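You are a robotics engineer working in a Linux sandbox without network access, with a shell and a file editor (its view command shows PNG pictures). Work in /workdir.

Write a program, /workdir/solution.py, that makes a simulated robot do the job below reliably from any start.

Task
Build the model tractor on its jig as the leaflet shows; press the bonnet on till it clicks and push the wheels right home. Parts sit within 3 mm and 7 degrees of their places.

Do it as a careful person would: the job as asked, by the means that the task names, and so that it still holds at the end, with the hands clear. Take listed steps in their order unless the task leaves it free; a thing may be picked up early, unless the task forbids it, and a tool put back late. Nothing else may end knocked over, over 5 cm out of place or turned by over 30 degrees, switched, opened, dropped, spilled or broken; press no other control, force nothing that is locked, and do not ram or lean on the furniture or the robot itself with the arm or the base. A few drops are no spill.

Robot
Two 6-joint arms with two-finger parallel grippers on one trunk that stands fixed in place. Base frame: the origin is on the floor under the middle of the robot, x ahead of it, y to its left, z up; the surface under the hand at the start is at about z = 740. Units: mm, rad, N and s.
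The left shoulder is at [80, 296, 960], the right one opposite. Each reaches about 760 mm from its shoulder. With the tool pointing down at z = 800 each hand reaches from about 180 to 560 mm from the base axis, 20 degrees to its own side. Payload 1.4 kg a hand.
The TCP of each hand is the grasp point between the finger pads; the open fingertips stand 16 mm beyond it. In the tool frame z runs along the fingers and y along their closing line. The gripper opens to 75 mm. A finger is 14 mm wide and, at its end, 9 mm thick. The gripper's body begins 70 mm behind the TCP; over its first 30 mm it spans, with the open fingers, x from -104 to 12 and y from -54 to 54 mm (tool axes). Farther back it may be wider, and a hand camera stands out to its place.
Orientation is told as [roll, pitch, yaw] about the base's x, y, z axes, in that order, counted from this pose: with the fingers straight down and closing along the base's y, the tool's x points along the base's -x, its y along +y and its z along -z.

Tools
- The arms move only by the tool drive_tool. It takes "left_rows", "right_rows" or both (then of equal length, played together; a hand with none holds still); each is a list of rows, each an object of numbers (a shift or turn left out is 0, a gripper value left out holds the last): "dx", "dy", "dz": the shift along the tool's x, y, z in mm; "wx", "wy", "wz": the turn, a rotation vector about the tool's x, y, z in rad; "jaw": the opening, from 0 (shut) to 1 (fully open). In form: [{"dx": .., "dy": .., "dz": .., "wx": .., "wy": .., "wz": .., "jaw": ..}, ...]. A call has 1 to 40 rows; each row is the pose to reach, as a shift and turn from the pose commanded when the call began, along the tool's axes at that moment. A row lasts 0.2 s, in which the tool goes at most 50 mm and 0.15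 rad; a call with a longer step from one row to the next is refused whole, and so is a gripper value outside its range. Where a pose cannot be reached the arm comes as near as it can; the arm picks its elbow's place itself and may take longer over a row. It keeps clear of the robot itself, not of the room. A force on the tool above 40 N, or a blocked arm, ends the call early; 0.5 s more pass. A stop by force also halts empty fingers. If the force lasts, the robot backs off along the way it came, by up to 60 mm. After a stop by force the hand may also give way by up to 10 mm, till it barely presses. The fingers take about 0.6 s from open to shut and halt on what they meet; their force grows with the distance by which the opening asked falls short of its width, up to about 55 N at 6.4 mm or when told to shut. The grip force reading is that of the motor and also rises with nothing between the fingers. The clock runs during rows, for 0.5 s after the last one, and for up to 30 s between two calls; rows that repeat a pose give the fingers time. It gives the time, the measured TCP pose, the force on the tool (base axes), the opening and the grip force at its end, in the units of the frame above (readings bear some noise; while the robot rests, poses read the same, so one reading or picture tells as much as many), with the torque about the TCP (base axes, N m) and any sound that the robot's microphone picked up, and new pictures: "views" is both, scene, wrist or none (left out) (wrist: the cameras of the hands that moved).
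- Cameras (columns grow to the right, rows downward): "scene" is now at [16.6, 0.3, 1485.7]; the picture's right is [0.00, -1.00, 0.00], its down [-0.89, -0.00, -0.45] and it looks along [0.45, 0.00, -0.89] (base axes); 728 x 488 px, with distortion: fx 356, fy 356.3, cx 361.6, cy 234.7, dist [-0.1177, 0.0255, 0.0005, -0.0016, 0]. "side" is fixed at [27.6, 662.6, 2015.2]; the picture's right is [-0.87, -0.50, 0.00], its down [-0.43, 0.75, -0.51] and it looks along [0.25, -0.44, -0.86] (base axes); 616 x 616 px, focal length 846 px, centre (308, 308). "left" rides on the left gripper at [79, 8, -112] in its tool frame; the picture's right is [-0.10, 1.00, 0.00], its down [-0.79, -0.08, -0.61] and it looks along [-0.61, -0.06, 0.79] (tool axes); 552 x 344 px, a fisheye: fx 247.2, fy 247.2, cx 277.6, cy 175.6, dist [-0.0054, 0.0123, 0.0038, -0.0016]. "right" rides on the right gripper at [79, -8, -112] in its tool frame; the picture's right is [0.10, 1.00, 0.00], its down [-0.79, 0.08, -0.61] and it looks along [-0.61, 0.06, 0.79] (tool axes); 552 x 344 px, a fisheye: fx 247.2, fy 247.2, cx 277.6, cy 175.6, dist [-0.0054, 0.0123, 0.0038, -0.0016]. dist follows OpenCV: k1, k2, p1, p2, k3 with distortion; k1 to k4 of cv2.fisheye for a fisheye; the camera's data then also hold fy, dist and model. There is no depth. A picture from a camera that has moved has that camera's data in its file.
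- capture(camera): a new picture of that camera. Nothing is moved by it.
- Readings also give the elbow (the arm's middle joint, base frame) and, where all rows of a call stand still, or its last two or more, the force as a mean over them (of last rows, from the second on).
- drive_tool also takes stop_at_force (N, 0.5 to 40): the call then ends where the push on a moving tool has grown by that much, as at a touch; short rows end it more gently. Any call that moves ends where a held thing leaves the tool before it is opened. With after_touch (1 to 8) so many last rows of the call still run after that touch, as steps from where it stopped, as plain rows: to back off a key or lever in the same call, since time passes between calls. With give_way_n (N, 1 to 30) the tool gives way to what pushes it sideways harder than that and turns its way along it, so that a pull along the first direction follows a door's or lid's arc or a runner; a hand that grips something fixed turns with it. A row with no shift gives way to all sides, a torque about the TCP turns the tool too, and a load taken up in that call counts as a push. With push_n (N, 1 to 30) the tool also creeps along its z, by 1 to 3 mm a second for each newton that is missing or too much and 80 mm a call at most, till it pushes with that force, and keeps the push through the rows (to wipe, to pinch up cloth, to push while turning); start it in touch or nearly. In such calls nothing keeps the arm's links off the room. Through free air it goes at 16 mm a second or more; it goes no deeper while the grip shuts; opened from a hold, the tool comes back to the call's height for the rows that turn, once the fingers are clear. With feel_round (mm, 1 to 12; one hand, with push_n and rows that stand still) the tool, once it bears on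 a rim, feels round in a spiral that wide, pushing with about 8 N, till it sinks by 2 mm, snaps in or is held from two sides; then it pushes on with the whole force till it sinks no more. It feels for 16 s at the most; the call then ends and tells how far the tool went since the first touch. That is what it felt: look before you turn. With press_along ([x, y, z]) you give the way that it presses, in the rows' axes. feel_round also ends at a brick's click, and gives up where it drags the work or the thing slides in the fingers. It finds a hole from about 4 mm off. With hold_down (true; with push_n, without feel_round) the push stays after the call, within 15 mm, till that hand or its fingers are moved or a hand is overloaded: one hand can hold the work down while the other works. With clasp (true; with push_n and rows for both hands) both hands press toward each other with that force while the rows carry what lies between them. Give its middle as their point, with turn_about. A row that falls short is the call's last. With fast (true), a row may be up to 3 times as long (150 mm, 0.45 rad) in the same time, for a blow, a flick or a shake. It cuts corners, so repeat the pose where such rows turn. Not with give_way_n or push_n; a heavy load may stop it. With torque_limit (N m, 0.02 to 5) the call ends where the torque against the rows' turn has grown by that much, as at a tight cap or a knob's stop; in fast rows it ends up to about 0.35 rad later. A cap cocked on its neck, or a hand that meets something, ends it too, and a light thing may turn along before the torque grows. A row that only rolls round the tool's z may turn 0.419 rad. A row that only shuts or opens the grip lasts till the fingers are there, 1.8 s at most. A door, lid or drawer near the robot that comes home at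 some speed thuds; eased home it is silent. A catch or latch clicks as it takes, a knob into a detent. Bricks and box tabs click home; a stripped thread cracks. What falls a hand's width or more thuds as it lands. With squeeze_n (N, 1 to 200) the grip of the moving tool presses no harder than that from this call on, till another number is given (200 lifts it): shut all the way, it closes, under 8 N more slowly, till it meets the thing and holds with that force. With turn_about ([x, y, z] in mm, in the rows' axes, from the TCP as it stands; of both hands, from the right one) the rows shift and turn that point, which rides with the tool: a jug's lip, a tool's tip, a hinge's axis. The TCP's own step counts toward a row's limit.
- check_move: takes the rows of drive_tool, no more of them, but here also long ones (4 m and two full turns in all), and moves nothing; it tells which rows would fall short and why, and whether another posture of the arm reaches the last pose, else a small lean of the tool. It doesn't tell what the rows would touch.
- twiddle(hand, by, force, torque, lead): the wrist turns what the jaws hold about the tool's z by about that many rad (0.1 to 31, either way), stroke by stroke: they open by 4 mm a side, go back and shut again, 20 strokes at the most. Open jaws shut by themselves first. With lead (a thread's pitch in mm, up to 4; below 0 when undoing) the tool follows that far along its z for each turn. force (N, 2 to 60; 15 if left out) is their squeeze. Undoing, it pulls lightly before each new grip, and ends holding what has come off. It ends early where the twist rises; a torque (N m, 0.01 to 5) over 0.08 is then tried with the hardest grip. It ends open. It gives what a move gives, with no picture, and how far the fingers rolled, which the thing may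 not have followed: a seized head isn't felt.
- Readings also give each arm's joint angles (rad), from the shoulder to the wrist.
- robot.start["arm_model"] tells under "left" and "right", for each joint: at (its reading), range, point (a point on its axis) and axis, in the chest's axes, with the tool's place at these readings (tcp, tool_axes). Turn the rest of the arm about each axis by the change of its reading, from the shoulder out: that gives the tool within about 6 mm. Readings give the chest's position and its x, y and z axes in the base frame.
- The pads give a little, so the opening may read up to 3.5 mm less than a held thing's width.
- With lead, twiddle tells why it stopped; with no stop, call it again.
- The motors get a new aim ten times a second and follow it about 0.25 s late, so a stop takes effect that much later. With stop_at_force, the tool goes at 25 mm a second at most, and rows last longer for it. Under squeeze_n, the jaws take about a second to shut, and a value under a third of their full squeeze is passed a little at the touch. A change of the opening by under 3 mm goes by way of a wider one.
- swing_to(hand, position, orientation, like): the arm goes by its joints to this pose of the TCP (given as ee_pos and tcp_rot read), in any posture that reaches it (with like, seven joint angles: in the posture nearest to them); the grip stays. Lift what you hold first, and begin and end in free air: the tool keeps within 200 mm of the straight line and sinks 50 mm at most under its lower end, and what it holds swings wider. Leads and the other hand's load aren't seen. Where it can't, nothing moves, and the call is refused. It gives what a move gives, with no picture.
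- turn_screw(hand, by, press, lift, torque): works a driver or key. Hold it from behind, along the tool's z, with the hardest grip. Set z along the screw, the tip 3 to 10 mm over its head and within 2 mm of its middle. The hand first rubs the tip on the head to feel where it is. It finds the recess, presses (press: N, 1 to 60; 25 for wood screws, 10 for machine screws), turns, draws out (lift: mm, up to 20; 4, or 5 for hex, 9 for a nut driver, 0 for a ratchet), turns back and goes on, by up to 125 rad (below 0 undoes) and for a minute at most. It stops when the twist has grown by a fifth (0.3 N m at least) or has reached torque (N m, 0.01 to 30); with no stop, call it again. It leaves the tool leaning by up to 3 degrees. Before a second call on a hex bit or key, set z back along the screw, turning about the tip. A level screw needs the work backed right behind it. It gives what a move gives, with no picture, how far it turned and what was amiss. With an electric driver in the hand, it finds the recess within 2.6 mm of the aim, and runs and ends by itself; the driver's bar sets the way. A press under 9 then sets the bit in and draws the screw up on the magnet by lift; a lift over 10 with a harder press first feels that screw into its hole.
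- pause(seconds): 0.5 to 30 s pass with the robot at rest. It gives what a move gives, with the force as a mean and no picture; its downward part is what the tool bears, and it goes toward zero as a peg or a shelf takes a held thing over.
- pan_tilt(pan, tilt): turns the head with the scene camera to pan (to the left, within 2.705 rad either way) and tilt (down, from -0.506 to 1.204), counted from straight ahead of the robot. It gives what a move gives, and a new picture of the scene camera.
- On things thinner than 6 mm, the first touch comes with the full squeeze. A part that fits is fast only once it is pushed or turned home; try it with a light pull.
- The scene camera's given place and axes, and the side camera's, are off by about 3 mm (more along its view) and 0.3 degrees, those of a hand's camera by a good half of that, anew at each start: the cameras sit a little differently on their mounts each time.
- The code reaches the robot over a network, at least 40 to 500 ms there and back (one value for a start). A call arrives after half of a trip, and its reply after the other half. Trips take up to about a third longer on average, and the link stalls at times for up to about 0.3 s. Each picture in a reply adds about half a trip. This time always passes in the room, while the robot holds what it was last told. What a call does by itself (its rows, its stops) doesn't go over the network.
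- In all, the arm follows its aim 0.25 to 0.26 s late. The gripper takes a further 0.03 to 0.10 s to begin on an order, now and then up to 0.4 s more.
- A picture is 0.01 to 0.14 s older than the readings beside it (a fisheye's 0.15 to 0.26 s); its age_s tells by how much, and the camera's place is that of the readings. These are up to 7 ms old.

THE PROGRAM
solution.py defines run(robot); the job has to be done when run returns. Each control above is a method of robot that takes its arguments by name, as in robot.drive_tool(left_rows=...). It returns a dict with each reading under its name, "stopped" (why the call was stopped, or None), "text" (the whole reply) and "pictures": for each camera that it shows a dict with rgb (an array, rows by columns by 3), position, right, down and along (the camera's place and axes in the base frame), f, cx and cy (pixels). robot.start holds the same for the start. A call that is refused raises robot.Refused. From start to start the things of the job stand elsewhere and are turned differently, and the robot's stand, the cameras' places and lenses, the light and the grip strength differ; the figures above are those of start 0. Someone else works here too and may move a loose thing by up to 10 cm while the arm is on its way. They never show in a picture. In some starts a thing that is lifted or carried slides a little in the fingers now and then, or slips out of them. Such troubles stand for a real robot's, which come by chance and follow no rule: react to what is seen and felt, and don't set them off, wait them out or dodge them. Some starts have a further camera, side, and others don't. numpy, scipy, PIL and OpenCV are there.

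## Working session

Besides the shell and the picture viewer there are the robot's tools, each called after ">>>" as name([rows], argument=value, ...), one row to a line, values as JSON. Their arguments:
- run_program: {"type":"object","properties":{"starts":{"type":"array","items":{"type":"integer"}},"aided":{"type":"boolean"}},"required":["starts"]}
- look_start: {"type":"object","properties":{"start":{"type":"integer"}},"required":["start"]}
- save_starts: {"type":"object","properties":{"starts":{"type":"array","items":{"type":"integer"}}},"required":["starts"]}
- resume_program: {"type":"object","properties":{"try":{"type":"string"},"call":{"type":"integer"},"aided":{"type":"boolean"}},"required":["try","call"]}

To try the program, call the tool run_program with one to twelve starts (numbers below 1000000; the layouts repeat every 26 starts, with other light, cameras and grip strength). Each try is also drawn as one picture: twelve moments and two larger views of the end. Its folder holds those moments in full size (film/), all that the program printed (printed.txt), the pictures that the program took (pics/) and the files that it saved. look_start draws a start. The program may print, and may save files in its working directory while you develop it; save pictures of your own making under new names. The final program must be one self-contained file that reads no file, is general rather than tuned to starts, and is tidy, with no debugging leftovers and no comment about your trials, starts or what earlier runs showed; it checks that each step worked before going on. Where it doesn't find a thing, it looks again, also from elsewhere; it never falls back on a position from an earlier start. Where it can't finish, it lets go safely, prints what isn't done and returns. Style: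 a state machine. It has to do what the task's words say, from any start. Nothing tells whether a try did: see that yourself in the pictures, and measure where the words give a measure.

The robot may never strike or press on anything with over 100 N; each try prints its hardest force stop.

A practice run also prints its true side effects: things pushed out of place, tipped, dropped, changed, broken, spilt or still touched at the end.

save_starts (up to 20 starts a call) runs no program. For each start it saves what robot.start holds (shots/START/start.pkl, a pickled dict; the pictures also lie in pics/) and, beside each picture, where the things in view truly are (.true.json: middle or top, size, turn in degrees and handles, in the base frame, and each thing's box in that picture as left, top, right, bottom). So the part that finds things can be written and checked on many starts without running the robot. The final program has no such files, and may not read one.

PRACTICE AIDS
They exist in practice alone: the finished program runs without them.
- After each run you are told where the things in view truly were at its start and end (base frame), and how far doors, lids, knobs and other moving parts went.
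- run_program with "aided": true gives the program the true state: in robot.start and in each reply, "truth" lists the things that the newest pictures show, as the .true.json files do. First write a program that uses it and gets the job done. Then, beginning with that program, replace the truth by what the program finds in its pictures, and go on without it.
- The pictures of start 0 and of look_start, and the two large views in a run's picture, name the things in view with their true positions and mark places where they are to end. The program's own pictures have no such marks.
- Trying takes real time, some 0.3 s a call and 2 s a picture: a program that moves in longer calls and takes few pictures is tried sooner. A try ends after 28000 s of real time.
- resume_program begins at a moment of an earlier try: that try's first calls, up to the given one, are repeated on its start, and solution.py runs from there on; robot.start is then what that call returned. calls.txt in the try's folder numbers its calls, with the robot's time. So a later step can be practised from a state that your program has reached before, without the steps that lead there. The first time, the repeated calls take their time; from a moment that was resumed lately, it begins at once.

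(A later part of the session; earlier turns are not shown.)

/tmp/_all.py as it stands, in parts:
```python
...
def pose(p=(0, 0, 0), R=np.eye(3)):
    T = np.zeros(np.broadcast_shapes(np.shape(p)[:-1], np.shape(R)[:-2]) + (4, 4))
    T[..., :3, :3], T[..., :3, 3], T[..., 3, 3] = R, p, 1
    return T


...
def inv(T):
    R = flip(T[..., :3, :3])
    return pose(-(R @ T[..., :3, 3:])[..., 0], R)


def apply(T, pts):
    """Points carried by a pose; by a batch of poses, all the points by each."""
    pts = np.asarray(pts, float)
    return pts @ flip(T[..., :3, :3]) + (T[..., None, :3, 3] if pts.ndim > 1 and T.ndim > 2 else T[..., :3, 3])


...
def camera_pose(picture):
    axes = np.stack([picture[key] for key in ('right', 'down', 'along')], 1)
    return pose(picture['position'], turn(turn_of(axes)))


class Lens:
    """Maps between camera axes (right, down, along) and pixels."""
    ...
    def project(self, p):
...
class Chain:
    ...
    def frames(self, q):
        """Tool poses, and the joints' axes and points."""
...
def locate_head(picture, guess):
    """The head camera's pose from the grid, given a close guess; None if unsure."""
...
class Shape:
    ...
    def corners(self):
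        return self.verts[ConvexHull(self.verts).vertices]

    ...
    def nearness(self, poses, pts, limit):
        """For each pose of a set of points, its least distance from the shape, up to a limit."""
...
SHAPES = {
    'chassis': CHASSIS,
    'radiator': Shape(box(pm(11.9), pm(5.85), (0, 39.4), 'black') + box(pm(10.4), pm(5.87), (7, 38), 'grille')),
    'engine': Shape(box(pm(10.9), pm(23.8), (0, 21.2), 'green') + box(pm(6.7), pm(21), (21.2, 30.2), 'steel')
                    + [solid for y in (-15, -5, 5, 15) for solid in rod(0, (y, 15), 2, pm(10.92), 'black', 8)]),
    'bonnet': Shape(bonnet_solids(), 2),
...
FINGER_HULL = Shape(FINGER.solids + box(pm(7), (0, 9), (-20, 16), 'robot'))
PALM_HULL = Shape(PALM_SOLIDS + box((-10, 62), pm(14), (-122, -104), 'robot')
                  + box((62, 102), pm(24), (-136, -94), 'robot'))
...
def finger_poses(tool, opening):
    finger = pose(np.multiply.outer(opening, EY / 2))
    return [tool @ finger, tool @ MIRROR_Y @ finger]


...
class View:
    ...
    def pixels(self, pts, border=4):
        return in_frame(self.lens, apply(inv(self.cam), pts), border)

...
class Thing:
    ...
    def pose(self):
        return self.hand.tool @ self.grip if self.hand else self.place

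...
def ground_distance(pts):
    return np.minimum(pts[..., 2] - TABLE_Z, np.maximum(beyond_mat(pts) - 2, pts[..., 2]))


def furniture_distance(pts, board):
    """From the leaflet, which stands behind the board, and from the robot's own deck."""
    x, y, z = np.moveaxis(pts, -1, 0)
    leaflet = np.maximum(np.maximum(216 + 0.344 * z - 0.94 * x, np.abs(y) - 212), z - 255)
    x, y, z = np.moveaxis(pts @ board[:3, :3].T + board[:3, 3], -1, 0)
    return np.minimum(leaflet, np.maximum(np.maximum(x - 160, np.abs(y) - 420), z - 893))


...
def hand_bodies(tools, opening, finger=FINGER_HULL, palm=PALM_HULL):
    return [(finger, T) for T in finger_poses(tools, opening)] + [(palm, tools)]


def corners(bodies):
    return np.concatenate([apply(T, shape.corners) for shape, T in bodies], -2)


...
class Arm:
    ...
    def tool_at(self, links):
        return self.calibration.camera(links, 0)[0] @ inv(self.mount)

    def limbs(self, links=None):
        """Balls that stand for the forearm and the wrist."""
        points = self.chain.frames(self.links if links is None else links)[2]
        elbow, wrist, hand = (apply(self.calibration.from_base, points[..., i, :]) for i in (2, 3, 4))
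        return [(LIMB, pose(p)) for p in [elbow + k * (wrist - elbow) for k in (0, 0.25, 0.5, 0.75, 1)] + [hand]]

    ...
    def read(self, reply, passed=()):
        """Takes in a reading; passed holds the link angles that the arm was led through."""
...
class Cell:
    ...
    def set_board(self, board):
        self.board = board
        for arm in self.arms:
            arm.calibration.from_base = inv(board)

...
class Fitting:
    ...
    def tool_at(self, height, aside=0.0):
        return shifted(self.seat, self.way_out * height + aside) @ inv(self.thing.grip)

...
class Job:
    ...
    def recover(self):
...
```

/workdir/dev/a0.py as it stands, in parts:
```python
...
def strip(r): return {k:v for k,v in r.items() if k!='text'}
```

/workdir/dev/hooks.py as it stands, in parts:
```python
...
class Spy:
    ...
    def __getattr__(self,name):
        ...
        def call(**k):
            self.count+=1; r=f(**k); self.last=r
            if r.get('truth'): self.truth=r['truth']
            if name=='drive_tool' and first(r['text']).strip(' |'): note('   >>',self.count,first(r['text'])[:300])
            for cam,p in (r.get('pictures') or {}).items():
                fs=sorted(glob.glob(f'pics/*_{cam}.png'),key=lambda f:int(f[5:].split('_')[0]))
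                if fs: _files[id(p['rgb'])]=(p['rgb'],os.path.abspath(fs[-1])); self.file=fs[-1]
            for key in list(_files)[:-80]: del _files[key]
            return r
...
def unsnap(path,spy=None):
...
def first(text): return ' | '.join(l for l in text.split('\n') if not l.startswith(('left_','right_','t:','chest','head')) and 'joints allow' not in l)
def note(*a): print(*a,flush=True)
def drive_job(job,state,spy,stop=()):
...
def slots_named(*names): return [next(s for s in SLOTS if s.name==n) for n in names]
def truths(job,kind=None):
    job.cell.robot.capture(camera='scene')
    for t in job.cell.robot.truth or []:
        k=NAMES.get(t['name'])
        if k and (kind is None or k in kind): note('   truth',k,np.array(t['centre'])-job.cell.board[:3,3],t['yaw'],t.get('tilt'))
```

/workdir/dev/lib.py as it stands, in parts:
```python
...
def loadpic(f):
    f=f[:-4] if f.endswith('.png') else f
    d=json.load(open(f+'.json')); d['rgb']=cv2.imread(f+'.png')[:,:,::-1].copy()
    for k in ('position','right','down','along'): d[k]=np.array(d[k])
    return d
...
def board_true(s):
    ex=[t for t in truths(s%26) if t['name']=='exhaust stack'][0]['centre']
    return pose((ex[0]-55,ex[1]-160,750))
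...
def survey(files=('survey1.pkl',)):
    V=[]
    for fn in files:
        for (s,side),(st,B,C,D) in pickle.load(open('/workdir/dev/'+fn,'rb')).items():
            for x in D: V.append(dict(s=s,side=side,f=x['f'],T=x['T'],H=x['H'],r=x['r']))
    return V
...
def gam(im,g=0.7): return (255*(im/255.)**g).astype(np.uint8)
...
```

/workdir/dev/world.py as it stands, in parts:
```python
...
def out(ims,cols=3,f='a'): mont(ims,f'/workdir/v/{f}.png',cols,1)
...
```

```bash
cd /workdir; python3 - <<'EOF'
p='/workdir/dev/hooks.py'; s=open(p).read()
s=s.replace("def note(*a): print(*a,flush=True)","""_print=print
def note(*a):
    with open('log.txt','a') if 'runs/' in os.getcwd() else open('/dev/stdout','a') as f: _print(*a,file=f)
def print(*a,**k):
    _print(*a,**k)
    if 'runs/' in os.getcwd(): note('!!',*a)""")
s=s.replace("if name=='drive_tool' and first(r['text']).strip(' |'): note('   >>',self.count,first(r['text'])[:300])","""if name=='drive_tool':
                t=first(r['text']).strip(' |')
                if t and (t!=self.__dict__.get('said') or 'heard' in t): note('   >>',self.count,t[:300])
                self.said=t""")
open(p,'w').write(s)
EOF
grep -h ">>" runs/022_start{3,4,7,8}/printed.txt | cut -c1-150 | sed 's/>> [0-9]* //' | uniq -c | head; echo; grep -v "hardest press of base, trunk or arm so far: 31 N$" runs/022_start6/printed.txt | sed -n '10,75p' | cut -c1-170
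```

```text
mount (2.1 0.6 -2.2|-0.0 -0.1 0.0) 0.68
   >> 8 the right forearm leant on something, up to 26 N
   >> 9 the right forearm leant on something, up to 25 N
   >> 11 the right forearm leant on something, up to 26 N
   >> 13 the right forearm leant on something, up to 26 N
   >> 15 the right forearm leant on something, up to 26 N
   >> 16 the right forearm leant on something, up to 25 N
   >> 17 the right forearm leant on something, up to 25 N
mount (-0.2 -1.1 -0.4|0.0 -0.1 0.0) 0.64
   >> 26 the right forearm leant on something, up to 24 N
chassis (0.3 -0.0 0.1|0.0 -0.1 -0.0) 0.75
    (set_up: cpu 19 real 137)
[26] choose front wheel, right
   >> 27 the right forearm leant on something, up to 27 N
  plan 0.1 take/left insert/left
  plan 4.0 take/right hand_over/right insert/left
[28] examine front wheel, right
   >> 29 the right forearm leant on something, up to 28 N
  identify front wheel front wheel q0.64 e0.67 (135.4 -135.0 23.4|89.9 0.2 0.2)
  plan 0.1 take/left insert/left
[34] take front wheel, right
   >> 35 the right forearm leant on something, up to 28 N
   >> 36 the right forearm leant on something, up to 25 N
  refit (0.3 -0.1 -0.2|0.2 0.5 -0.0) 0.63 175 pics/051_left.png
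   >> 38 the right forearm leant on something, up to 25 N
  reach [ 0.4  2.4 -5.7] [0.4 0.4 0.1]
   >> 39 the right forearm leant on something, up to 25 N
  reach [ 0.6 -0.2 -0.3] [-0.2  0.1  0.2]
   >> 40 the right forearm leant on something, up to 25 N
  width 46.5 of 46.2 (-0.5 0.1 -0.6|0.2 0.4 0.3)
   >> 41 the right forearm leant on something, up to 25 N
  grip (-0.5 0.1 -1.1|0.0 -0.3 -0.0) [58.3 57.9 21.7] 177 pics/058_left.png
  plan 0.1 insert/left
[42] insert front wheel, right
   >> 43 the right forearm leant on something, up to 28 N
  grip (-1.3 -0.1 0.2|0.0 -0.6 -0.1) [56.6 56.1 56.8] 178 pics/064_right.png
[47] enter front wheel, right
  hover (-19.8 0.6 0.5|-0.0 0.6 -0.8) 0.55 bias [-0.7  0.1 -0.9] [-0.   0.7  0.3] base (-0.1 -0.1 0.2|0.1 0.0 -0.1) 2
  peck [ 0. -0.  0.] -2.5 [ 0.  -0.3  0.3] (-13.1 -0.5 -0.1|-0.2 0.1 0.4) 0.48 pics/071_right.png
[53] push_home front wheel, right
  pressed 8 (1.4 0.2 0.3|0.2 -0.8 0.4) 0.62 [9.6, 1.5, -1.9] base (-0.1 -0.1 0.3|0.1 0.6 0.4) pics/074_right.png
[56] release front wheel, right
[59] check front wheel, right
  sits (1.1 0.0 0.0|0.9 0.9 0.3) 0.66 pics/080_right.png
[61] choose rear wheel, right
  plan 0.0 take/left insert/left
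  plan 0.0 take/right insert/right
[64] examine rear wheel, right
  identify rear wheel rear wheel q0.81 e0.62 (-80.2 -189.8 41.1|89.9 -0.4 0.2)
  plan 0.0 take/left insert/left
[68] take rear wheel, right
  refit (0.4 0.5 0.5|0.0 0.3 0.2) 0.78 101 pics/093_left.png
  reach [-0.9  1.  -2.5] [ 0.2  0.2 -0.2]
  reach [-0.   0.7 -2. ] [0.1 0.2 0.3]
  reach [ 0.4 -0.9  1.5] [ 0.  -0.1  0.1]
  width 21.2 of 20.5 (1.0 0.4 0.9|-0.0 -0.0 -0.1)
  grip (0.6 -0.3 0.2|0.5 -0.2 -0.1) [63.3 63.  63.3] 104 pics/100_left.png
  plan 0.1 insert/left
[77] insert rear wheel, right
  grip (-0.1 0.2 0.1|0.2 -0.1 -0.0) [35.6 35.7 32.5] 225 pics/108_right.png
[84] enter rear wheel, right
enter: the left hand is at the end of its reach
[84] recover rear wheel, right
recover: the left hand is at the end of its reach
[84] recover rear wheel, right
  grip (-0.1 -0.1 0.0|0.2 -0.0 0.0) [69.3 69.4 57.5] 104 pics/109_left.png
```

View /workdir/runs/022_start4/film.png

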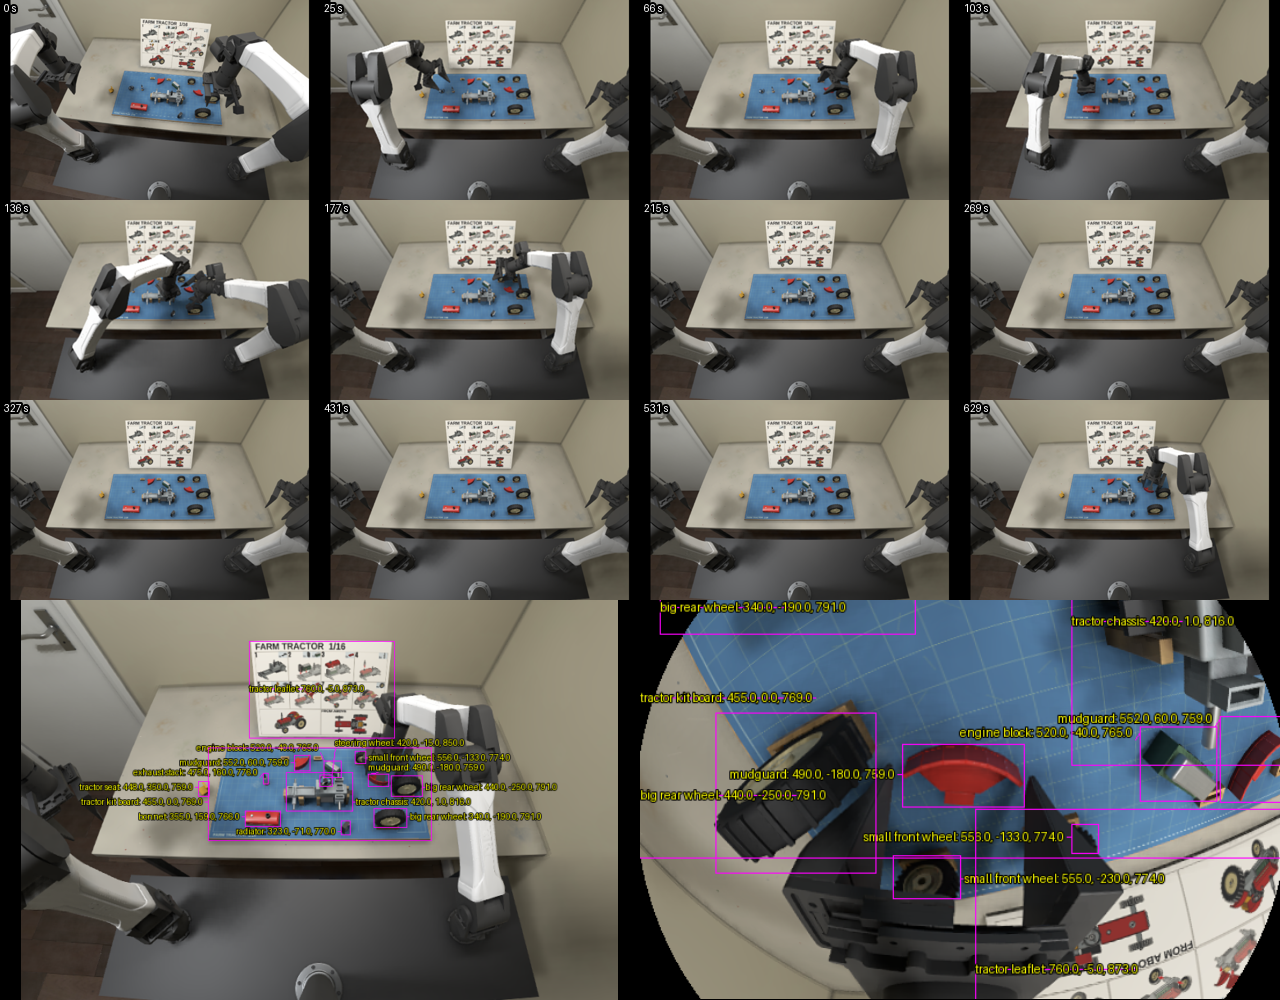

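View /workdir/runs/022_start6/film.png

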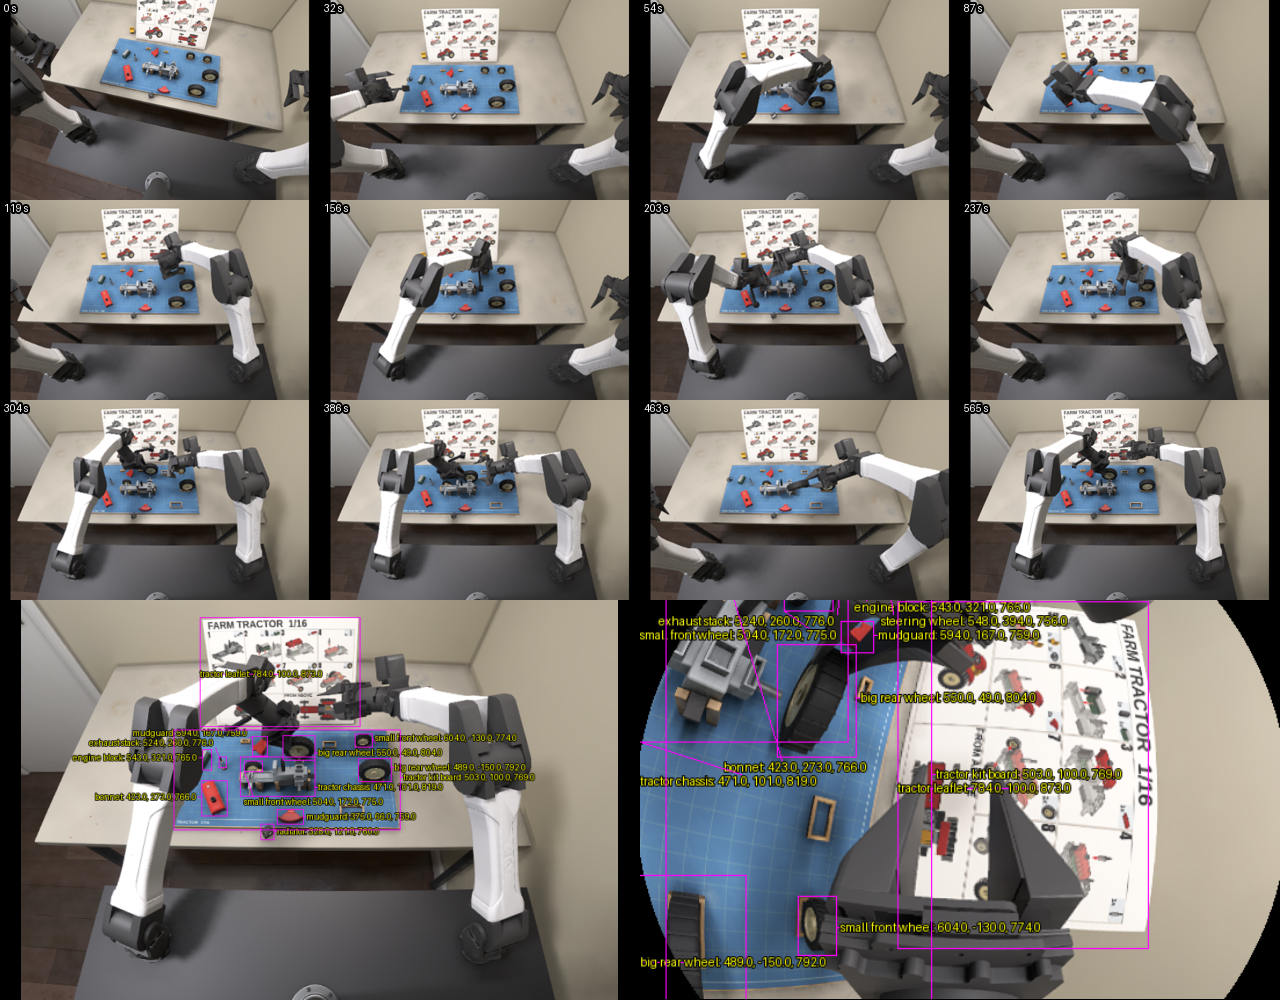

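```bash
cd /workdir; head -10 runs/022_start6/printed.txt | cut -c1-200; cat src/20_kinematics.py | sed -n 25,95p; python3 - <<'EOF'
import pickle,numpy as np
np.set_printoptions(precision=2,suppress=True,linewidth=170)
a=np.array([[*pickle.load(open(f'shots/{s}/start.pkl','rb'))['left_ee_pos'],*pickle.load(open(f'shots/{s}/start.pkl','rb'))['right_ee_pos']] for s in range(40)])
print(a.min(0),a.max(0),a[6])
EOF
```

```text
[0] set_up front wheel, right
   >> 2 the right forearm leant on something, up to 24 N
   >> 4 the right forearm leant on something, up to 23 N
holder rear wheel 0.54
holder rear wheel 0.64
holder front wheel 0.42
holder front wheel 0.42
holder exhaust 0.09
   >> 6 the right forearm leant on something, up to 26 N
mount (2.1 0.6 -2.2|-0.0 -0.1 0.0) 0.68
class Chain:
    """Forward and inverse kinematics; joint angles may come in batches."""

    def __init__(self, start, side):
        model = start['arm_model'][side]
        chest = pose(start['chest position'], np.array(start['chest axes'], float).T)
        self.at = np.array(model['at'])[JOINTS]
        self.lo, self.hi = np.array(model['range'])[JOINTS].T
        self.axes = unit(np.array(model['axis'])[JOINTS] @ chest[:3, :3].T)
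        self.points = apply(chest, np.array(model['point'])[JOINTS])
        self.tool = chest @ pose(model['tcp'], Rotation.from_matrix(np.array(model['tool_axes']).T).as_matrix())
        self.K = [cross_matrix(a) for a in self.axes]

    def frames(self, q):
        """Tool poses, and the joints' axes and points."""
        q = np.asarray(q, float)
        R, p = np.broadcast_to(np.eye(3), q.shape[:-1] + (3, 3)), np.zeros(q.shape[:-1] + (3,))
        axes, points = [], []
        for i, K in enumerate(self.K):
            axes.append(R @ self.axes[i])
            points.append(R @ self.points[i] + p)
            a = (q[..., i] - self.at[i])[..., None, None]
            R = R @ (np.eye(3) + np.sin(a) * K + (1 - np.cos(a)) * (K @ K))
            p = points[-1] - R @ self.points[i]
        T = np.zeros(q.shape[:-1] + (4, 4))
        T[..., :3, :3], T[..., :3, 3], T[..., 3, 3] = R @ self.tool[:3, :3], R @ self.tool[:3, 3] + p, 1
        return T, np.stack(axes, -2), np.stack(points, -2)

    def fk(self, q):
        return self.frames(q)[0]

    def fk_jacobian(self, q):
        T, axes, points = self.frames(q)
        J = np.concatenate([np.cross(axes, T[..., None, :3, 3] - points), axes], -1)
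        return T, np.swapaxes(J, -1, -2)

    def polish(self, goal, q, rounds=4):
        """Newton steps toward one tool pose."""
        for _ in range(rounds):
            T, J = self.fk_jacobian(q)
            q = q + np.linalg.solve(J, gap(T, goal))
        return q

    def ik(self, T):
        """Joint angles for tool poses (elbow up), and each one's margin (rad) to the ends of its travel."""
        a, P = self.axes, self.points
        wrist = P[5] + a[5] * np.dot(P[4] - P[5], a[5])
        W = T[..., :3, :3] @ apply(inv(self.tool), wrist) + T[..., :3, 3]
        d0 = angle_about(a[0], wrist - P[0], W - P[0])
        W = P[0] + swung(a[0], -d0, W - P[0])
        roll = swung(a[0], -d0, T[..., :3, :3] @ (self.tool[:3, :3].T @ a[5]))
        side = swung(a[0], -d0, T[..., :3, :3] @ (self.tool[:3, :3].T @ a[4]))
        lean = np.cross(a[4], a[5]) @ a[1]
        d4 = np.sign(lean) * (np.arcsin(np.clip(roll @ a[1], -1, 1)) - np.arcsin(a[5] @ a[1]))
        pitch = angle_about(a[1], swung(a[4], d4, a[5]), roll)
        d5 = angle_about(a[5], a[4], swung(a[4], -d4, swung(a[1], -pitch, side)))
        flat = np.eye(3) - np.outer(a[1], a[1])
        reach = (W - swung(a[1], pitch, wrist - P[3]) - P[1]) @ flat
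        upper, fore = (P[2] - P[1]) @ flat, (P[3] - P[2]) @ flat
        cosine = ((reach ** 2).sum(-1) - upper @ upper - fore @ fore) / (2 * size(upper) * size(fore))
        bend = np.arccos(np.clip(cosine, -1, 1))
        d2 = bend - angle_about(a[1], upper, fore)
        d1 = angle_about(a[1], upper + swung(a[1], d2, fore), reach)
        q = self.at + np.stack([d0, d1, d2, pitch - d1 - d2, d4, d5], -1)
        middle = (self.lo + self.hi) / 2
        q = (q - middle + np.pi) % (2 * np.pi) - np.pi + middle
        margin = np.minimum(np.minimum(q - self.lo, self.hi - q).min(-1), 0.5 * (bend - 0.25))
        return q, np.minimum(margin, np.minimum(1 - cosine, 1 + cosine) * 20)
[ 215.    69.8 1002.5  232.1 -496.7 1005.5] [ 325.   507.1 1026.9  324.4  -24.1 1013.1] [ 224.7  507.1 1007.7  293.6 -414.1 1008.9]
```

```bash
cd /workdir; cat >> dev/world.py <<'EOF'
def outline(im,lens,cam,bodies,col=(0,255,0),s=1.0,off=(0,0)):
    for sh,T in bodies:
        for v,_ in sh.solids:
            p=apply(inv(cam)@T,v)
            if p[:,2].min()<5: continue
            uv=((lens.project(p)-off+0.5)*s-0.5)
            cv2.polylines(im,[(cv2.convexHull(uv.astype(np.float32))*8).astype(np.int32)],True,col,1,cv2.LINE_AA,3)
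def job_of(run,start,name='end'):
    return unsnap(f'/workdir/runs/{run}_start{start}/snap_*{name}.pkl')[0]
EOF
cat > dev/r2.py <<'EOF'
exec(open('/workdir/dev/world.py').read())
ims=[]
for s in range(0,40):
    st=pickle.load(open(f'/workdir/shots/{s}/start.pkl','rb'))
    if 'side' not in st['pictures']: continue
    c=Cell(SimpleNamespace(start=st)); c.set_board(pose()); p=st['pictures']['side']; L=Lens(p); cam=camera_pose(p)
    for a in c.arms:
        w=apply(a.tool,(-40,0,-150)); uv=L.project(apply(inv(cam),w))
        if uv.min()<120 or uv.max()>500: continue
        o=(uv-120).astype(int); im=cv2.resize(gam(p['rgb'][o[1]:o[1]+240,o[0]:o[0]+240,::-1].copy(),0.6),None,fx=2,fy=2,interpolation=cv2.INTER_CUBIC)
        outline(im,L,cam,a.limbs(),(0,0,255),2,o); outline(im,L,cam,[(PALM_HULL,a.tool)],(0,255,0),2,o); outline(im,L,cam,hand_bodies(a.tool,75)[:2],(0,255,255),2,o); ims.append(im); print(s,a.side,cam[:3,3],cam[:3,2])
print(len(ims)); out(ims[:6],3)
a=c.arms[0]; print(a.chain.at, a.chain.points, a.chain.axes, a.chain.tool, a.chain.lo, a.chain.hi)
EOF
python3 dev/r2.py
```

```text
0 left [  27.6  662.6 2015.2] [ 0.3 -0.4 -0.9]
1 right [ 772.3 -473.  1511. ] [-0.4  0.5 -0.8]
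2 left [ 586.1  644.1 1525.9] [-0.3 -0.6 -0.7]
10 left [ 290.1  693.6 1451.4] [ 0.1 -0.7 -0.7]
13 right [ 650.6 -515.3 1540.9] [-0.3  0.6 -0.8]
14 left [ 731.9  476.9 1596.8] [-0.4 -0.5 -0.8]
16 left [ 323.4  719.6 1450.7] [ 0.1 -0.7 -0.7]
19 left [ 706.9  494.2 1527.9] [-0.4 -0.5 -0.7]
20 left [ 681.3 1005.9 1736.1] [-0.2 -0.7 -0.7]
22 left [ 342.7 1438.2 1879.4] [-0.  -0.8 -0.6]
24 left [ 445.8  669.6 1423.2] [-0.1 -0.8 -0.6]
26 left [ 667.7  570.7 1638.4] [-0.3 -0.5 -0.8]
28 left [ 820.9  572.4 1463.9] [-0.5 -0.5 -0.7]
29 left [ 741.8  469.1 1626.1] [-0.5 -0.5 -0.8]
29 right [ 741.8  469.1 1626.1] [-0.5 -0.5 -0.8]
33 right [ 715.5 -517.9 1556.9] [-0.4  0.5 -0.8]
35 right [ 591.6 -370.6 1617.4] [-0.3  0.5 -0.8]
36 left [ 859.   597.9 1359.9] [-0.5 -0.6 -0.5]
37 right [ 726.6 -355.5 1528.1] [-0.4  0.5 -0.8]
19
[-0.6  0.1  1.5  1.5  1.6 -0.6] [[  60.   300.1  919.1]
 [  76.6  311.2  960. ]
 [  98.1  325.6 1222.7]
 [ 304.5  463.6 1267.2]
 [ 337.5  485.7 1193.3]
 [ 304.6  464.  1157.9]] [[ 0.   0.  -1. ]
 [-0.6  0.8  0. ]
 [-0.6  0.8  0. ]
 [-0.6  0.8  0. ]
 [ 0.8  0.6  0. ]
 [ 0.  -0.   1. ]] [[  -1.    -0.    -0.   260.6]
 [  -0.     1.     0.   464.7]
 [   0.     0.    -1.  1026.9]
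 [   0.     0.     0.     1. ]] [-2.6 -1.5  0.  -1.5  0.  -2.1] [3.  2.1 3.1 1.5 3.1 2.1]
```

View /workdir/v/a.png

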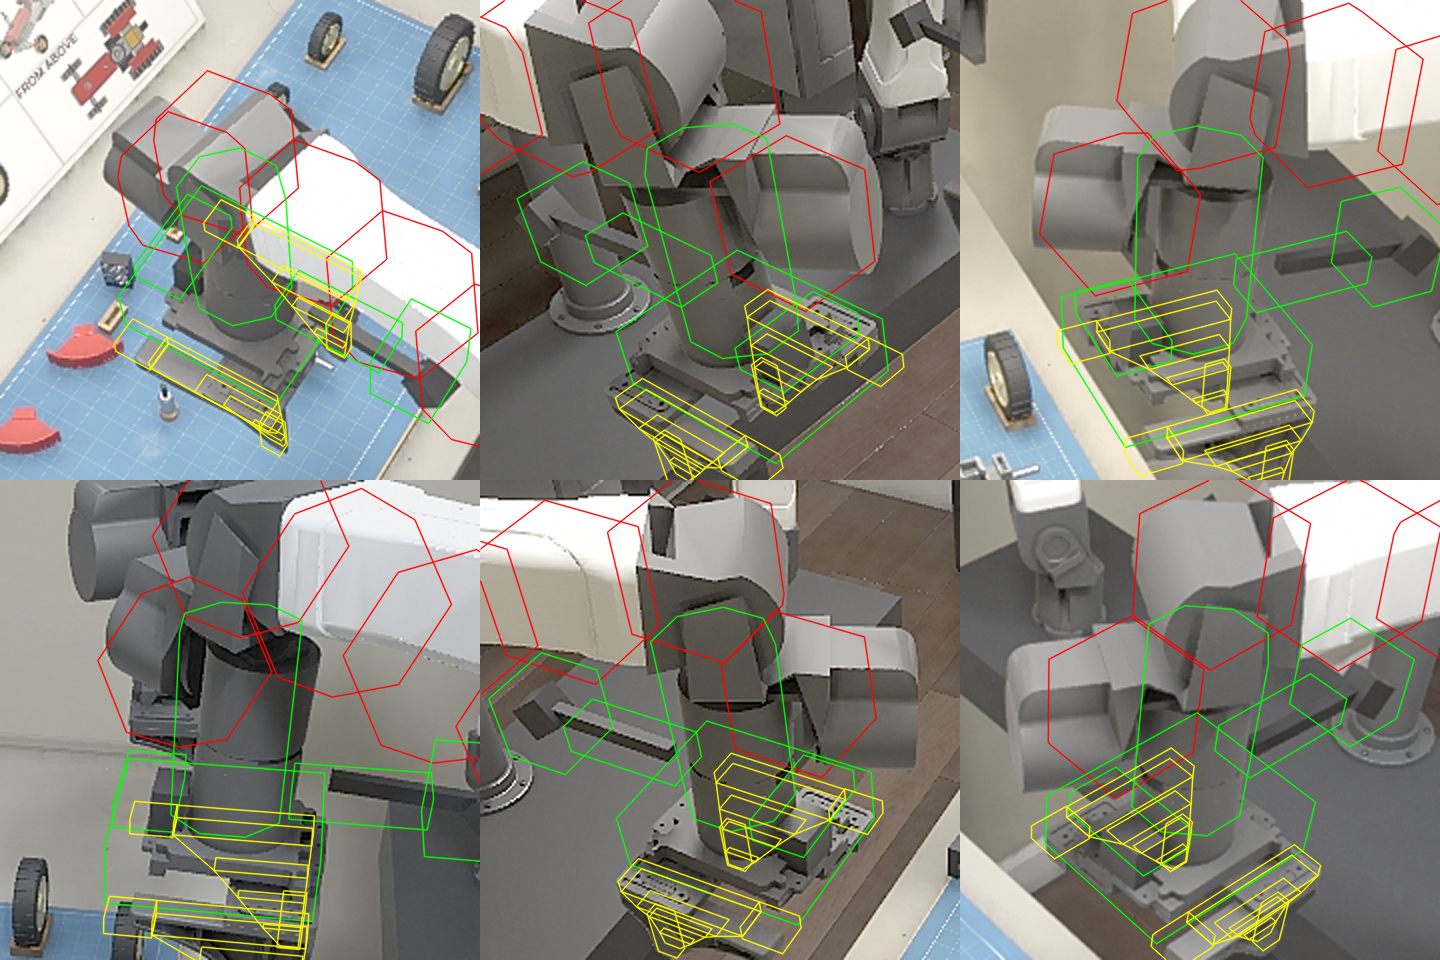

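```bash
cd /workdir; cat > dev/r3.py <<'EOF'
exec(open('/workdir/dev/world.py').read())
for f in sorted(glob.glob('/workdir/runs/022_start4/snap_*recover.pkl'))+glob.glob('/workdir/runs/022_start4/snap_*end.pkl'):
    job=unsnap(f)[0]; c=job.cell; a=c.arms[1]; T=a.tool
    w=apply(pose((135,-135,23.5)),SHAPES['front wheel'].skin); p=apply(inv(T),w)
    res=[]
    for nm,(sh,P) in zip(('f+','f-','palm'),hand_bodies(pose(),a.opening)):
        d=sh.nearness(inv(P)[None],p,22.0)[0]; res.append('%s %.1f'%(nm,d))
    hull=Shape([(FINGER_HULL.corners,'robot')])
    for P in finger_poses(pose(),a.opening):
        q=apply(inv(P),p); H=ConvexHull(FINGER_HULL.corners).equations; d=(q@H[:,:3].T+H[:,3]).max(1); res.append('hull %.1f at %s'%(d.min(),q[d.argmin()]))
    print(f[-20:],'open %.0f'%a.opening,T[:3,3],T[:3,2],*res)
    print('    leaflet: limbs',[round(float(furniture_distance(corners([b]),c.board).min())) for b in a.limbs()],'palm %.0f'%furniture_distance(corners([(PALM_HULL,T)]),c.board).min(), 'ground %.1f'%ground_distance(corners(hand_bodies(T,a.opening))).min())
for s in (4,6,8,3,5,7):
    c=job_of('022',s).cell
    for a in c.arms:
        qs=np.array([x[0] for x in a.calibration.samples]); T=a.tool_at(qs)
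        m=apply(c.board,np.zeros(3))
        fr=a.chain.frames(qs); corr=T@inv(fr[0]); tip=fr[2][:,4]+55*fr[1][:,4]; tip=np.einsum('nij,nj->ni',corr[:,:3,:3],tip)+corr[:,:3,3]
        print(s,a.side,'limb',np.sort(furniture_distance(corners(a.limbs(qs)),c.board).min(-1))[:3],'palm',np.sort(furniture_distance(corners([(PALM_HULL,T)]),c.board).min(-1))[:3],'motor end',np.sort(furniture_distance(tip,c.board))[:3])
EOF
python3 dev/r3.py; grep -l leaflet shots/*/pics/*.true.json | head -1 | xargs cat | python3 -c "import json,sys; print([t for t in json.load(sys.stdin)['things'] if 'leaflet' in t['name'] or 'board' in t['name']])"
```

```text
nap_0071_recover.pkl open 74 [  63.3 -177.8   28.2] [ 0. -0. -1.] f+ 12.9 f- 22.0 palm 22.0 hull 0.8 at [-47.9  16.2 -13.2] hull 85.5 at [-51.5 -82.9   2.3]
    leaflet: limbs [181, 175, 191, 243, 181, 116] palm 81 ground 12.1
nap_0084_recover.pkl open 74 [  65.4 -177.3   28. ] [ 0.  0. -1.] f+ 11.9 f- 22.0 palm 22.0 hull 0.2 at [-46.5  14.8 -12.8] hull 83.8 at [-50.  -81.3   2.6]
    leaflet: limbs [181, 175, 192, 242, 180, 115] palm 80 ground 11.6
nap_0098_recover.pkl open 74 [  67.9 -178.4   33. ] [-0.1  0.1 -1. ] f+ 8.5 f- 22.0 palm 22.0 hull -2.0 at [-42.1  13.7 -13.2] hull 84.0 at [-47.1 -81.9  -0.1]
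    leaflet: limbs [149, 174, 222, 206, 144, 86] palm 65 ground 15.6
nap_0112_recover.pkl open 75 [  63.1 -175.3   43.2] [-0. -0. -1.] f+ 21.5 f- 22.0 palm 22.0 hull 8.1 at [-45.9  20.4  -2.6] hull 85.1 at [-52.4 -81.4  16.8]
    leaflet: limbs [184, 179, 191, 246, 184, 120] palm 86 ground 26.7
nap_0125_recover.pkl open 75 [  63.1 -176.3   29.1] [ 0. -0. -1.] f+ 13.2 f- 22.0 palm 22.0 hull 0.7 at [-48.3  16.3 -13.6] hull 84.1 at [-52.6 -81.3   3.4]
    leaflet: limbs [181, 176, 191, 243, 181, 117] palm 82 ground 13.0
nap_0138_recover.pkl open 75 [  62.3 -177.5   30.3] [ 0. -0. -1.] f+ 14.4 f- 22.0 palm 22.0 hull 1.9 at [-48.5  17.5 -12.9] hull 85.9 at [-52.8 -83.1   4.3]
    leaflet: limbs [182, 177, 190, 244, 183, 118] palm 83 ground 13.6
nap_0151_recover.pkl open 75 [  65.3 -176.3   28.7] [ 0.  0. -1.] f+ 11.9 f- 22.0 palm 22.0 hull -0.1 at [-46.2  15.6 -13.6] hull 83.2 at [-50.5 -80.6   3.4]
    leaflet: limbs [181, 175, 191, 242, 181, 116] palm 80 ground 12.3
nap_0165_recover.pkl open 75 [  65.5 -176.4   28. ] [ 0.  0. -1.] f+ 11.3 f- 22.0 palm 22.0 hull -0.2 at [-45.8  15.7 -14.5] hull 83.4 at [-50.2 -80.9   2.6]
    leaflet: limbs [180, 175, 192, 242, 180, 115] palm 79 ground 11.7
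t4/snap_0178_end.pkl open 75 [  65.1 -177.8   27.1] [ 0.  0. -1.] f+ 11.3 f- 22.0 palm 22.0 hull -0.3 at [-46.3  15.5 -13.8] hull 84.8 at [-49.9 -82.4   1.6]
    leaflet: limbs [180, 174, 192, 241, 180, 115] palm 79 ground 10.9
4 left limb [113.2 126.7 139.8] palm [ 92.3 101.6 103.8] motor end [104.3 111.7 138.3]
4 right limb [ 91.5 109.6 126.2] palm [64.5 71.5 76.2] motor end [163.6 163.8 164.1]
6 left limb [ 95.3  97.6 108.8] palm [103.6 105.7 106.2] motor end [108.1 110.1 121.4]
6 right limb [119.8 119.8 123.4] palm [ 98.2 112.7 115.3] motor end [142.6 176.6 198.4]
8 left limb [125.8 174.4 180.3] palm [ 94.4 109.9 124.9] motor end [135.4 201.1 224. ]
8 right limb [101.6 101.7 101.7] palm [63.5 63.6 63.7] motor end [176.4 190.2 190.3]
3 left limb [152.  152.1 152.1] palm [85.9 87.  87. ] motor end [172.6 175.5 175.6]
3 right limb [ 74.2  91.  103.5] palm [42.9 56.5 83.6] motor end [116.9 118.6 118.9]
5 left limb [70.9 71.1 71.3] palm [ 9.7 22.7 23.1] motor end [133.5 133.9 134.1]
5 right limb [ 88.5  92.5 145.6] palm [58.6 79.2 84.7] motor end [144.6 167.2 176.3]
7 left limb [110.9 110.9 111.3] palm [64.1 64.1 81.3] motor end [118.  134.9 134.9]
7 right limb [106.  106.7 106.8] palm [96.2 96.2 96.6] motor end [155.2 156.2 162.1]
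[{'name': 'tractor kit board', 'centre': [405.0, 100.0, 769.0], 'size': [620.0, 320.0, 58.0], 'yaw': -90.0, 'tilt': 0, 'foot_top_z': [740.0, 798.0], 'box': [75, 38, 459, 196]}, {'name': 'tractor leaflet', 'centre': [695.0, 100.0, 873.0], 'size': [420.0, 193.0, 265.0], 'yaw': -90.0, 'tilt': 0, 'foot_top_z': [740.0, 1005.0], 'box': [160, 200, 385, 339]}]
```

```bash
cd /workdir; cat > dev/r4.py <<'EOF'
exec(open('/workdir/dev/world.py').read())
for s in range(40):
    B=board_true(s); l=[t for t in truths(s) if 'leaflet' in t['name']]
    print(s,B[:2,3],(np.array(l[0]['centre'])-B[:3,3])[:2] if l else None,l[0]['yaw'] if l else '',end=' | ')
    if s%3==2: print()
ims=[]
for s in (6,0,7):
    c=job_of('022',s).cell if s else None
    if c is None: continue
    v=job_of('022',s).survey.overview; im=cv2.resize(v.rgb[:,:,::-1].copy(),None,fx=1.4,fy=1.4)
    for y in (-500,-600,-700,-800):
        pts=np.array([(x,y,-10) for x in range(-174,500,10)],float); uv,ok=v.pixels(pts)
        for p in uv[ok]: cv2.circle(im,(int(p[0]*1.4),int(p[1]*1.4)),1,(0,0,255),-1)
    for x in (400,500,600):
        pts=np.array([(x,y,-10) for y in range(-800,800,20)],float); uv,ok=v.pixels(pts)
        for p in uv[ok]: cv2.circle(im,(int(p[0]*1.4),int(p[1]*1.4)),1,(255,0,0),-1)
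    ims.append(im[:500,400:])
out(ims,2)
EOF
python3 dev/r4.py
```

```text
Traceback (most recent call last):
  File "/workdir/dev/r4.py", line 3, in <module>
    B=board_true(s); l=[t for t in truths(s) if 'leaflet' in t['name']]
  File "<string>", line 24, in board_true
  File "hooks.py", line 74, in truths
AttributeError: 'int' object has no attribute 'cell'
```

View /workdir/v/a.png

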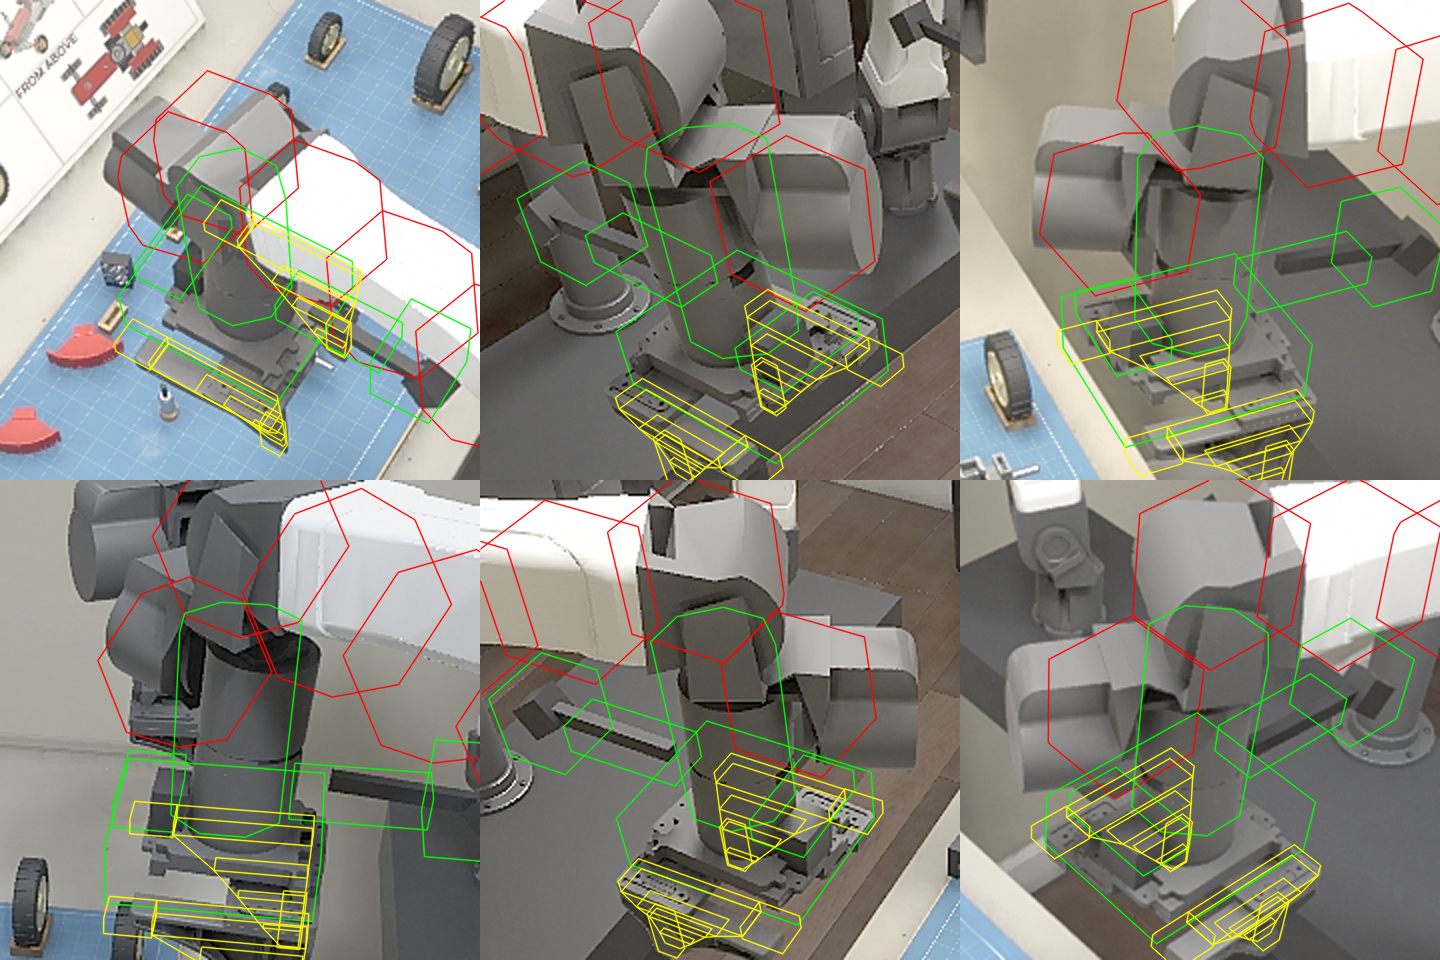

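```bash
cd /workdir; sed -i 's/^def truths(job,kind=None):/def tell_truth(job,kind=None):/' dev/hooks.py; python3 dev/r4.py
```

```text
0 [420.  50.] None  | 1 [470.   0.] None  | 2 [420.   0.] None  | 
3 [370. -50.] None  | 4 [420.   0.] None  | 5 [420.   0.] None  | 
6 [470. 100.] None  | 7 [ 420. -100.] None  | 8 [370.  50.] None  | 
9 [420.  50.] None  | 10 [470. -50.] None  | 11 [370. 100.] None  | 
12 [420.   0.] None  | 13 [470.   0.] None  | 14 [420.   0.] None  | 
15 [470.  50.] None  | 16 [470.   0.] None  | 17 [470. 100.] None  | 
18 [520.  50.] None  | 19 [420. -50.] None  | 20 [370. 100.] [325.   0.] -90.0 | 
21 [370.   0.] None  | 22 [420.  50.] None  | 23 [ 420. -100.] None  | 
24 [470. -50.] None  | 25 [520.  50.] None  | 26 [420.  50.] None  | 
27 [470.   0.] None  | 28 [420.   0.] None  | 29 [370. -50.] [325.   0.] -90.0 | 
30 [420.   0.] None  | 31 [420.   0.] None  | 32 [470. 100.] None  | 
33 [ 420. -100.] None  | 34 [370.  50.] None  | 35 [420.  50.] None  | 
36 [470. -50.] None  | 37 [370. 100.] None  | 38 [420.   0.] None  | 
39 [470.   0.] None  | 
```

View /workdir/v/a.png

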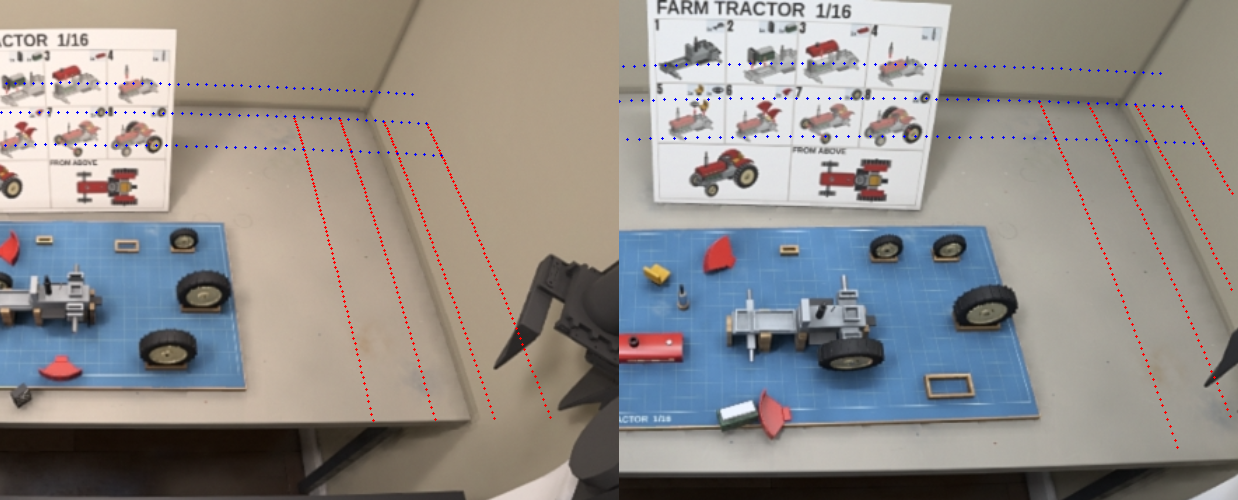

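```bash
cd /workdir; cat > dev/r5.py <<'EOF'
exec(open('/workdir/dev/world.py').read())
# leaflet rectified from head pictures: first and later
ims=[]
for s,files in ((4,None),(8,None),(6,None),(5,None)):
    job=job_of('022',s); c=job.cell
    fs=sorted(glob.glob(f'/workdir/runs/022_start{s}/pics/*_scene.png'))
    for f in (fs[1],fs[2],fs[-1]) if len(fs)>2 else (fs[0],fs[1],fs[-1]):
        p=loadpic(f); cam=locate_head(p,inv(c.board)@camera_pose(p))
        if cam is None: cam=inv(c.board)@camera_pose(p)
        X,Y=np.meshgrid(np.arange(300,160,-0.7),np.arange(260,-260,-1.2),indexing='ij'); P=np.stack([X,Y,0*X-10],-1)
        im=cv2.remap(p['rgb'][:,:,::-1].copy(),Lens(p).project(apply(inv(cam),P.reshape(-1,3))).reshape(X.shape+(2,)).astype(np.float32),None,cv2.INTER_CUBIC)
        y=int((300-229)/0.7); cv2.line(im,(0,y),(500,y),(0,0,255)); cv2.putText(im,f'{s} {f[-13:]}',(5,15),0,0.45,(255,0,0)); ims.append(im)
out(ims,3,'b')
EOF
python3 dev/r5.py
```

```text
(no output)
```

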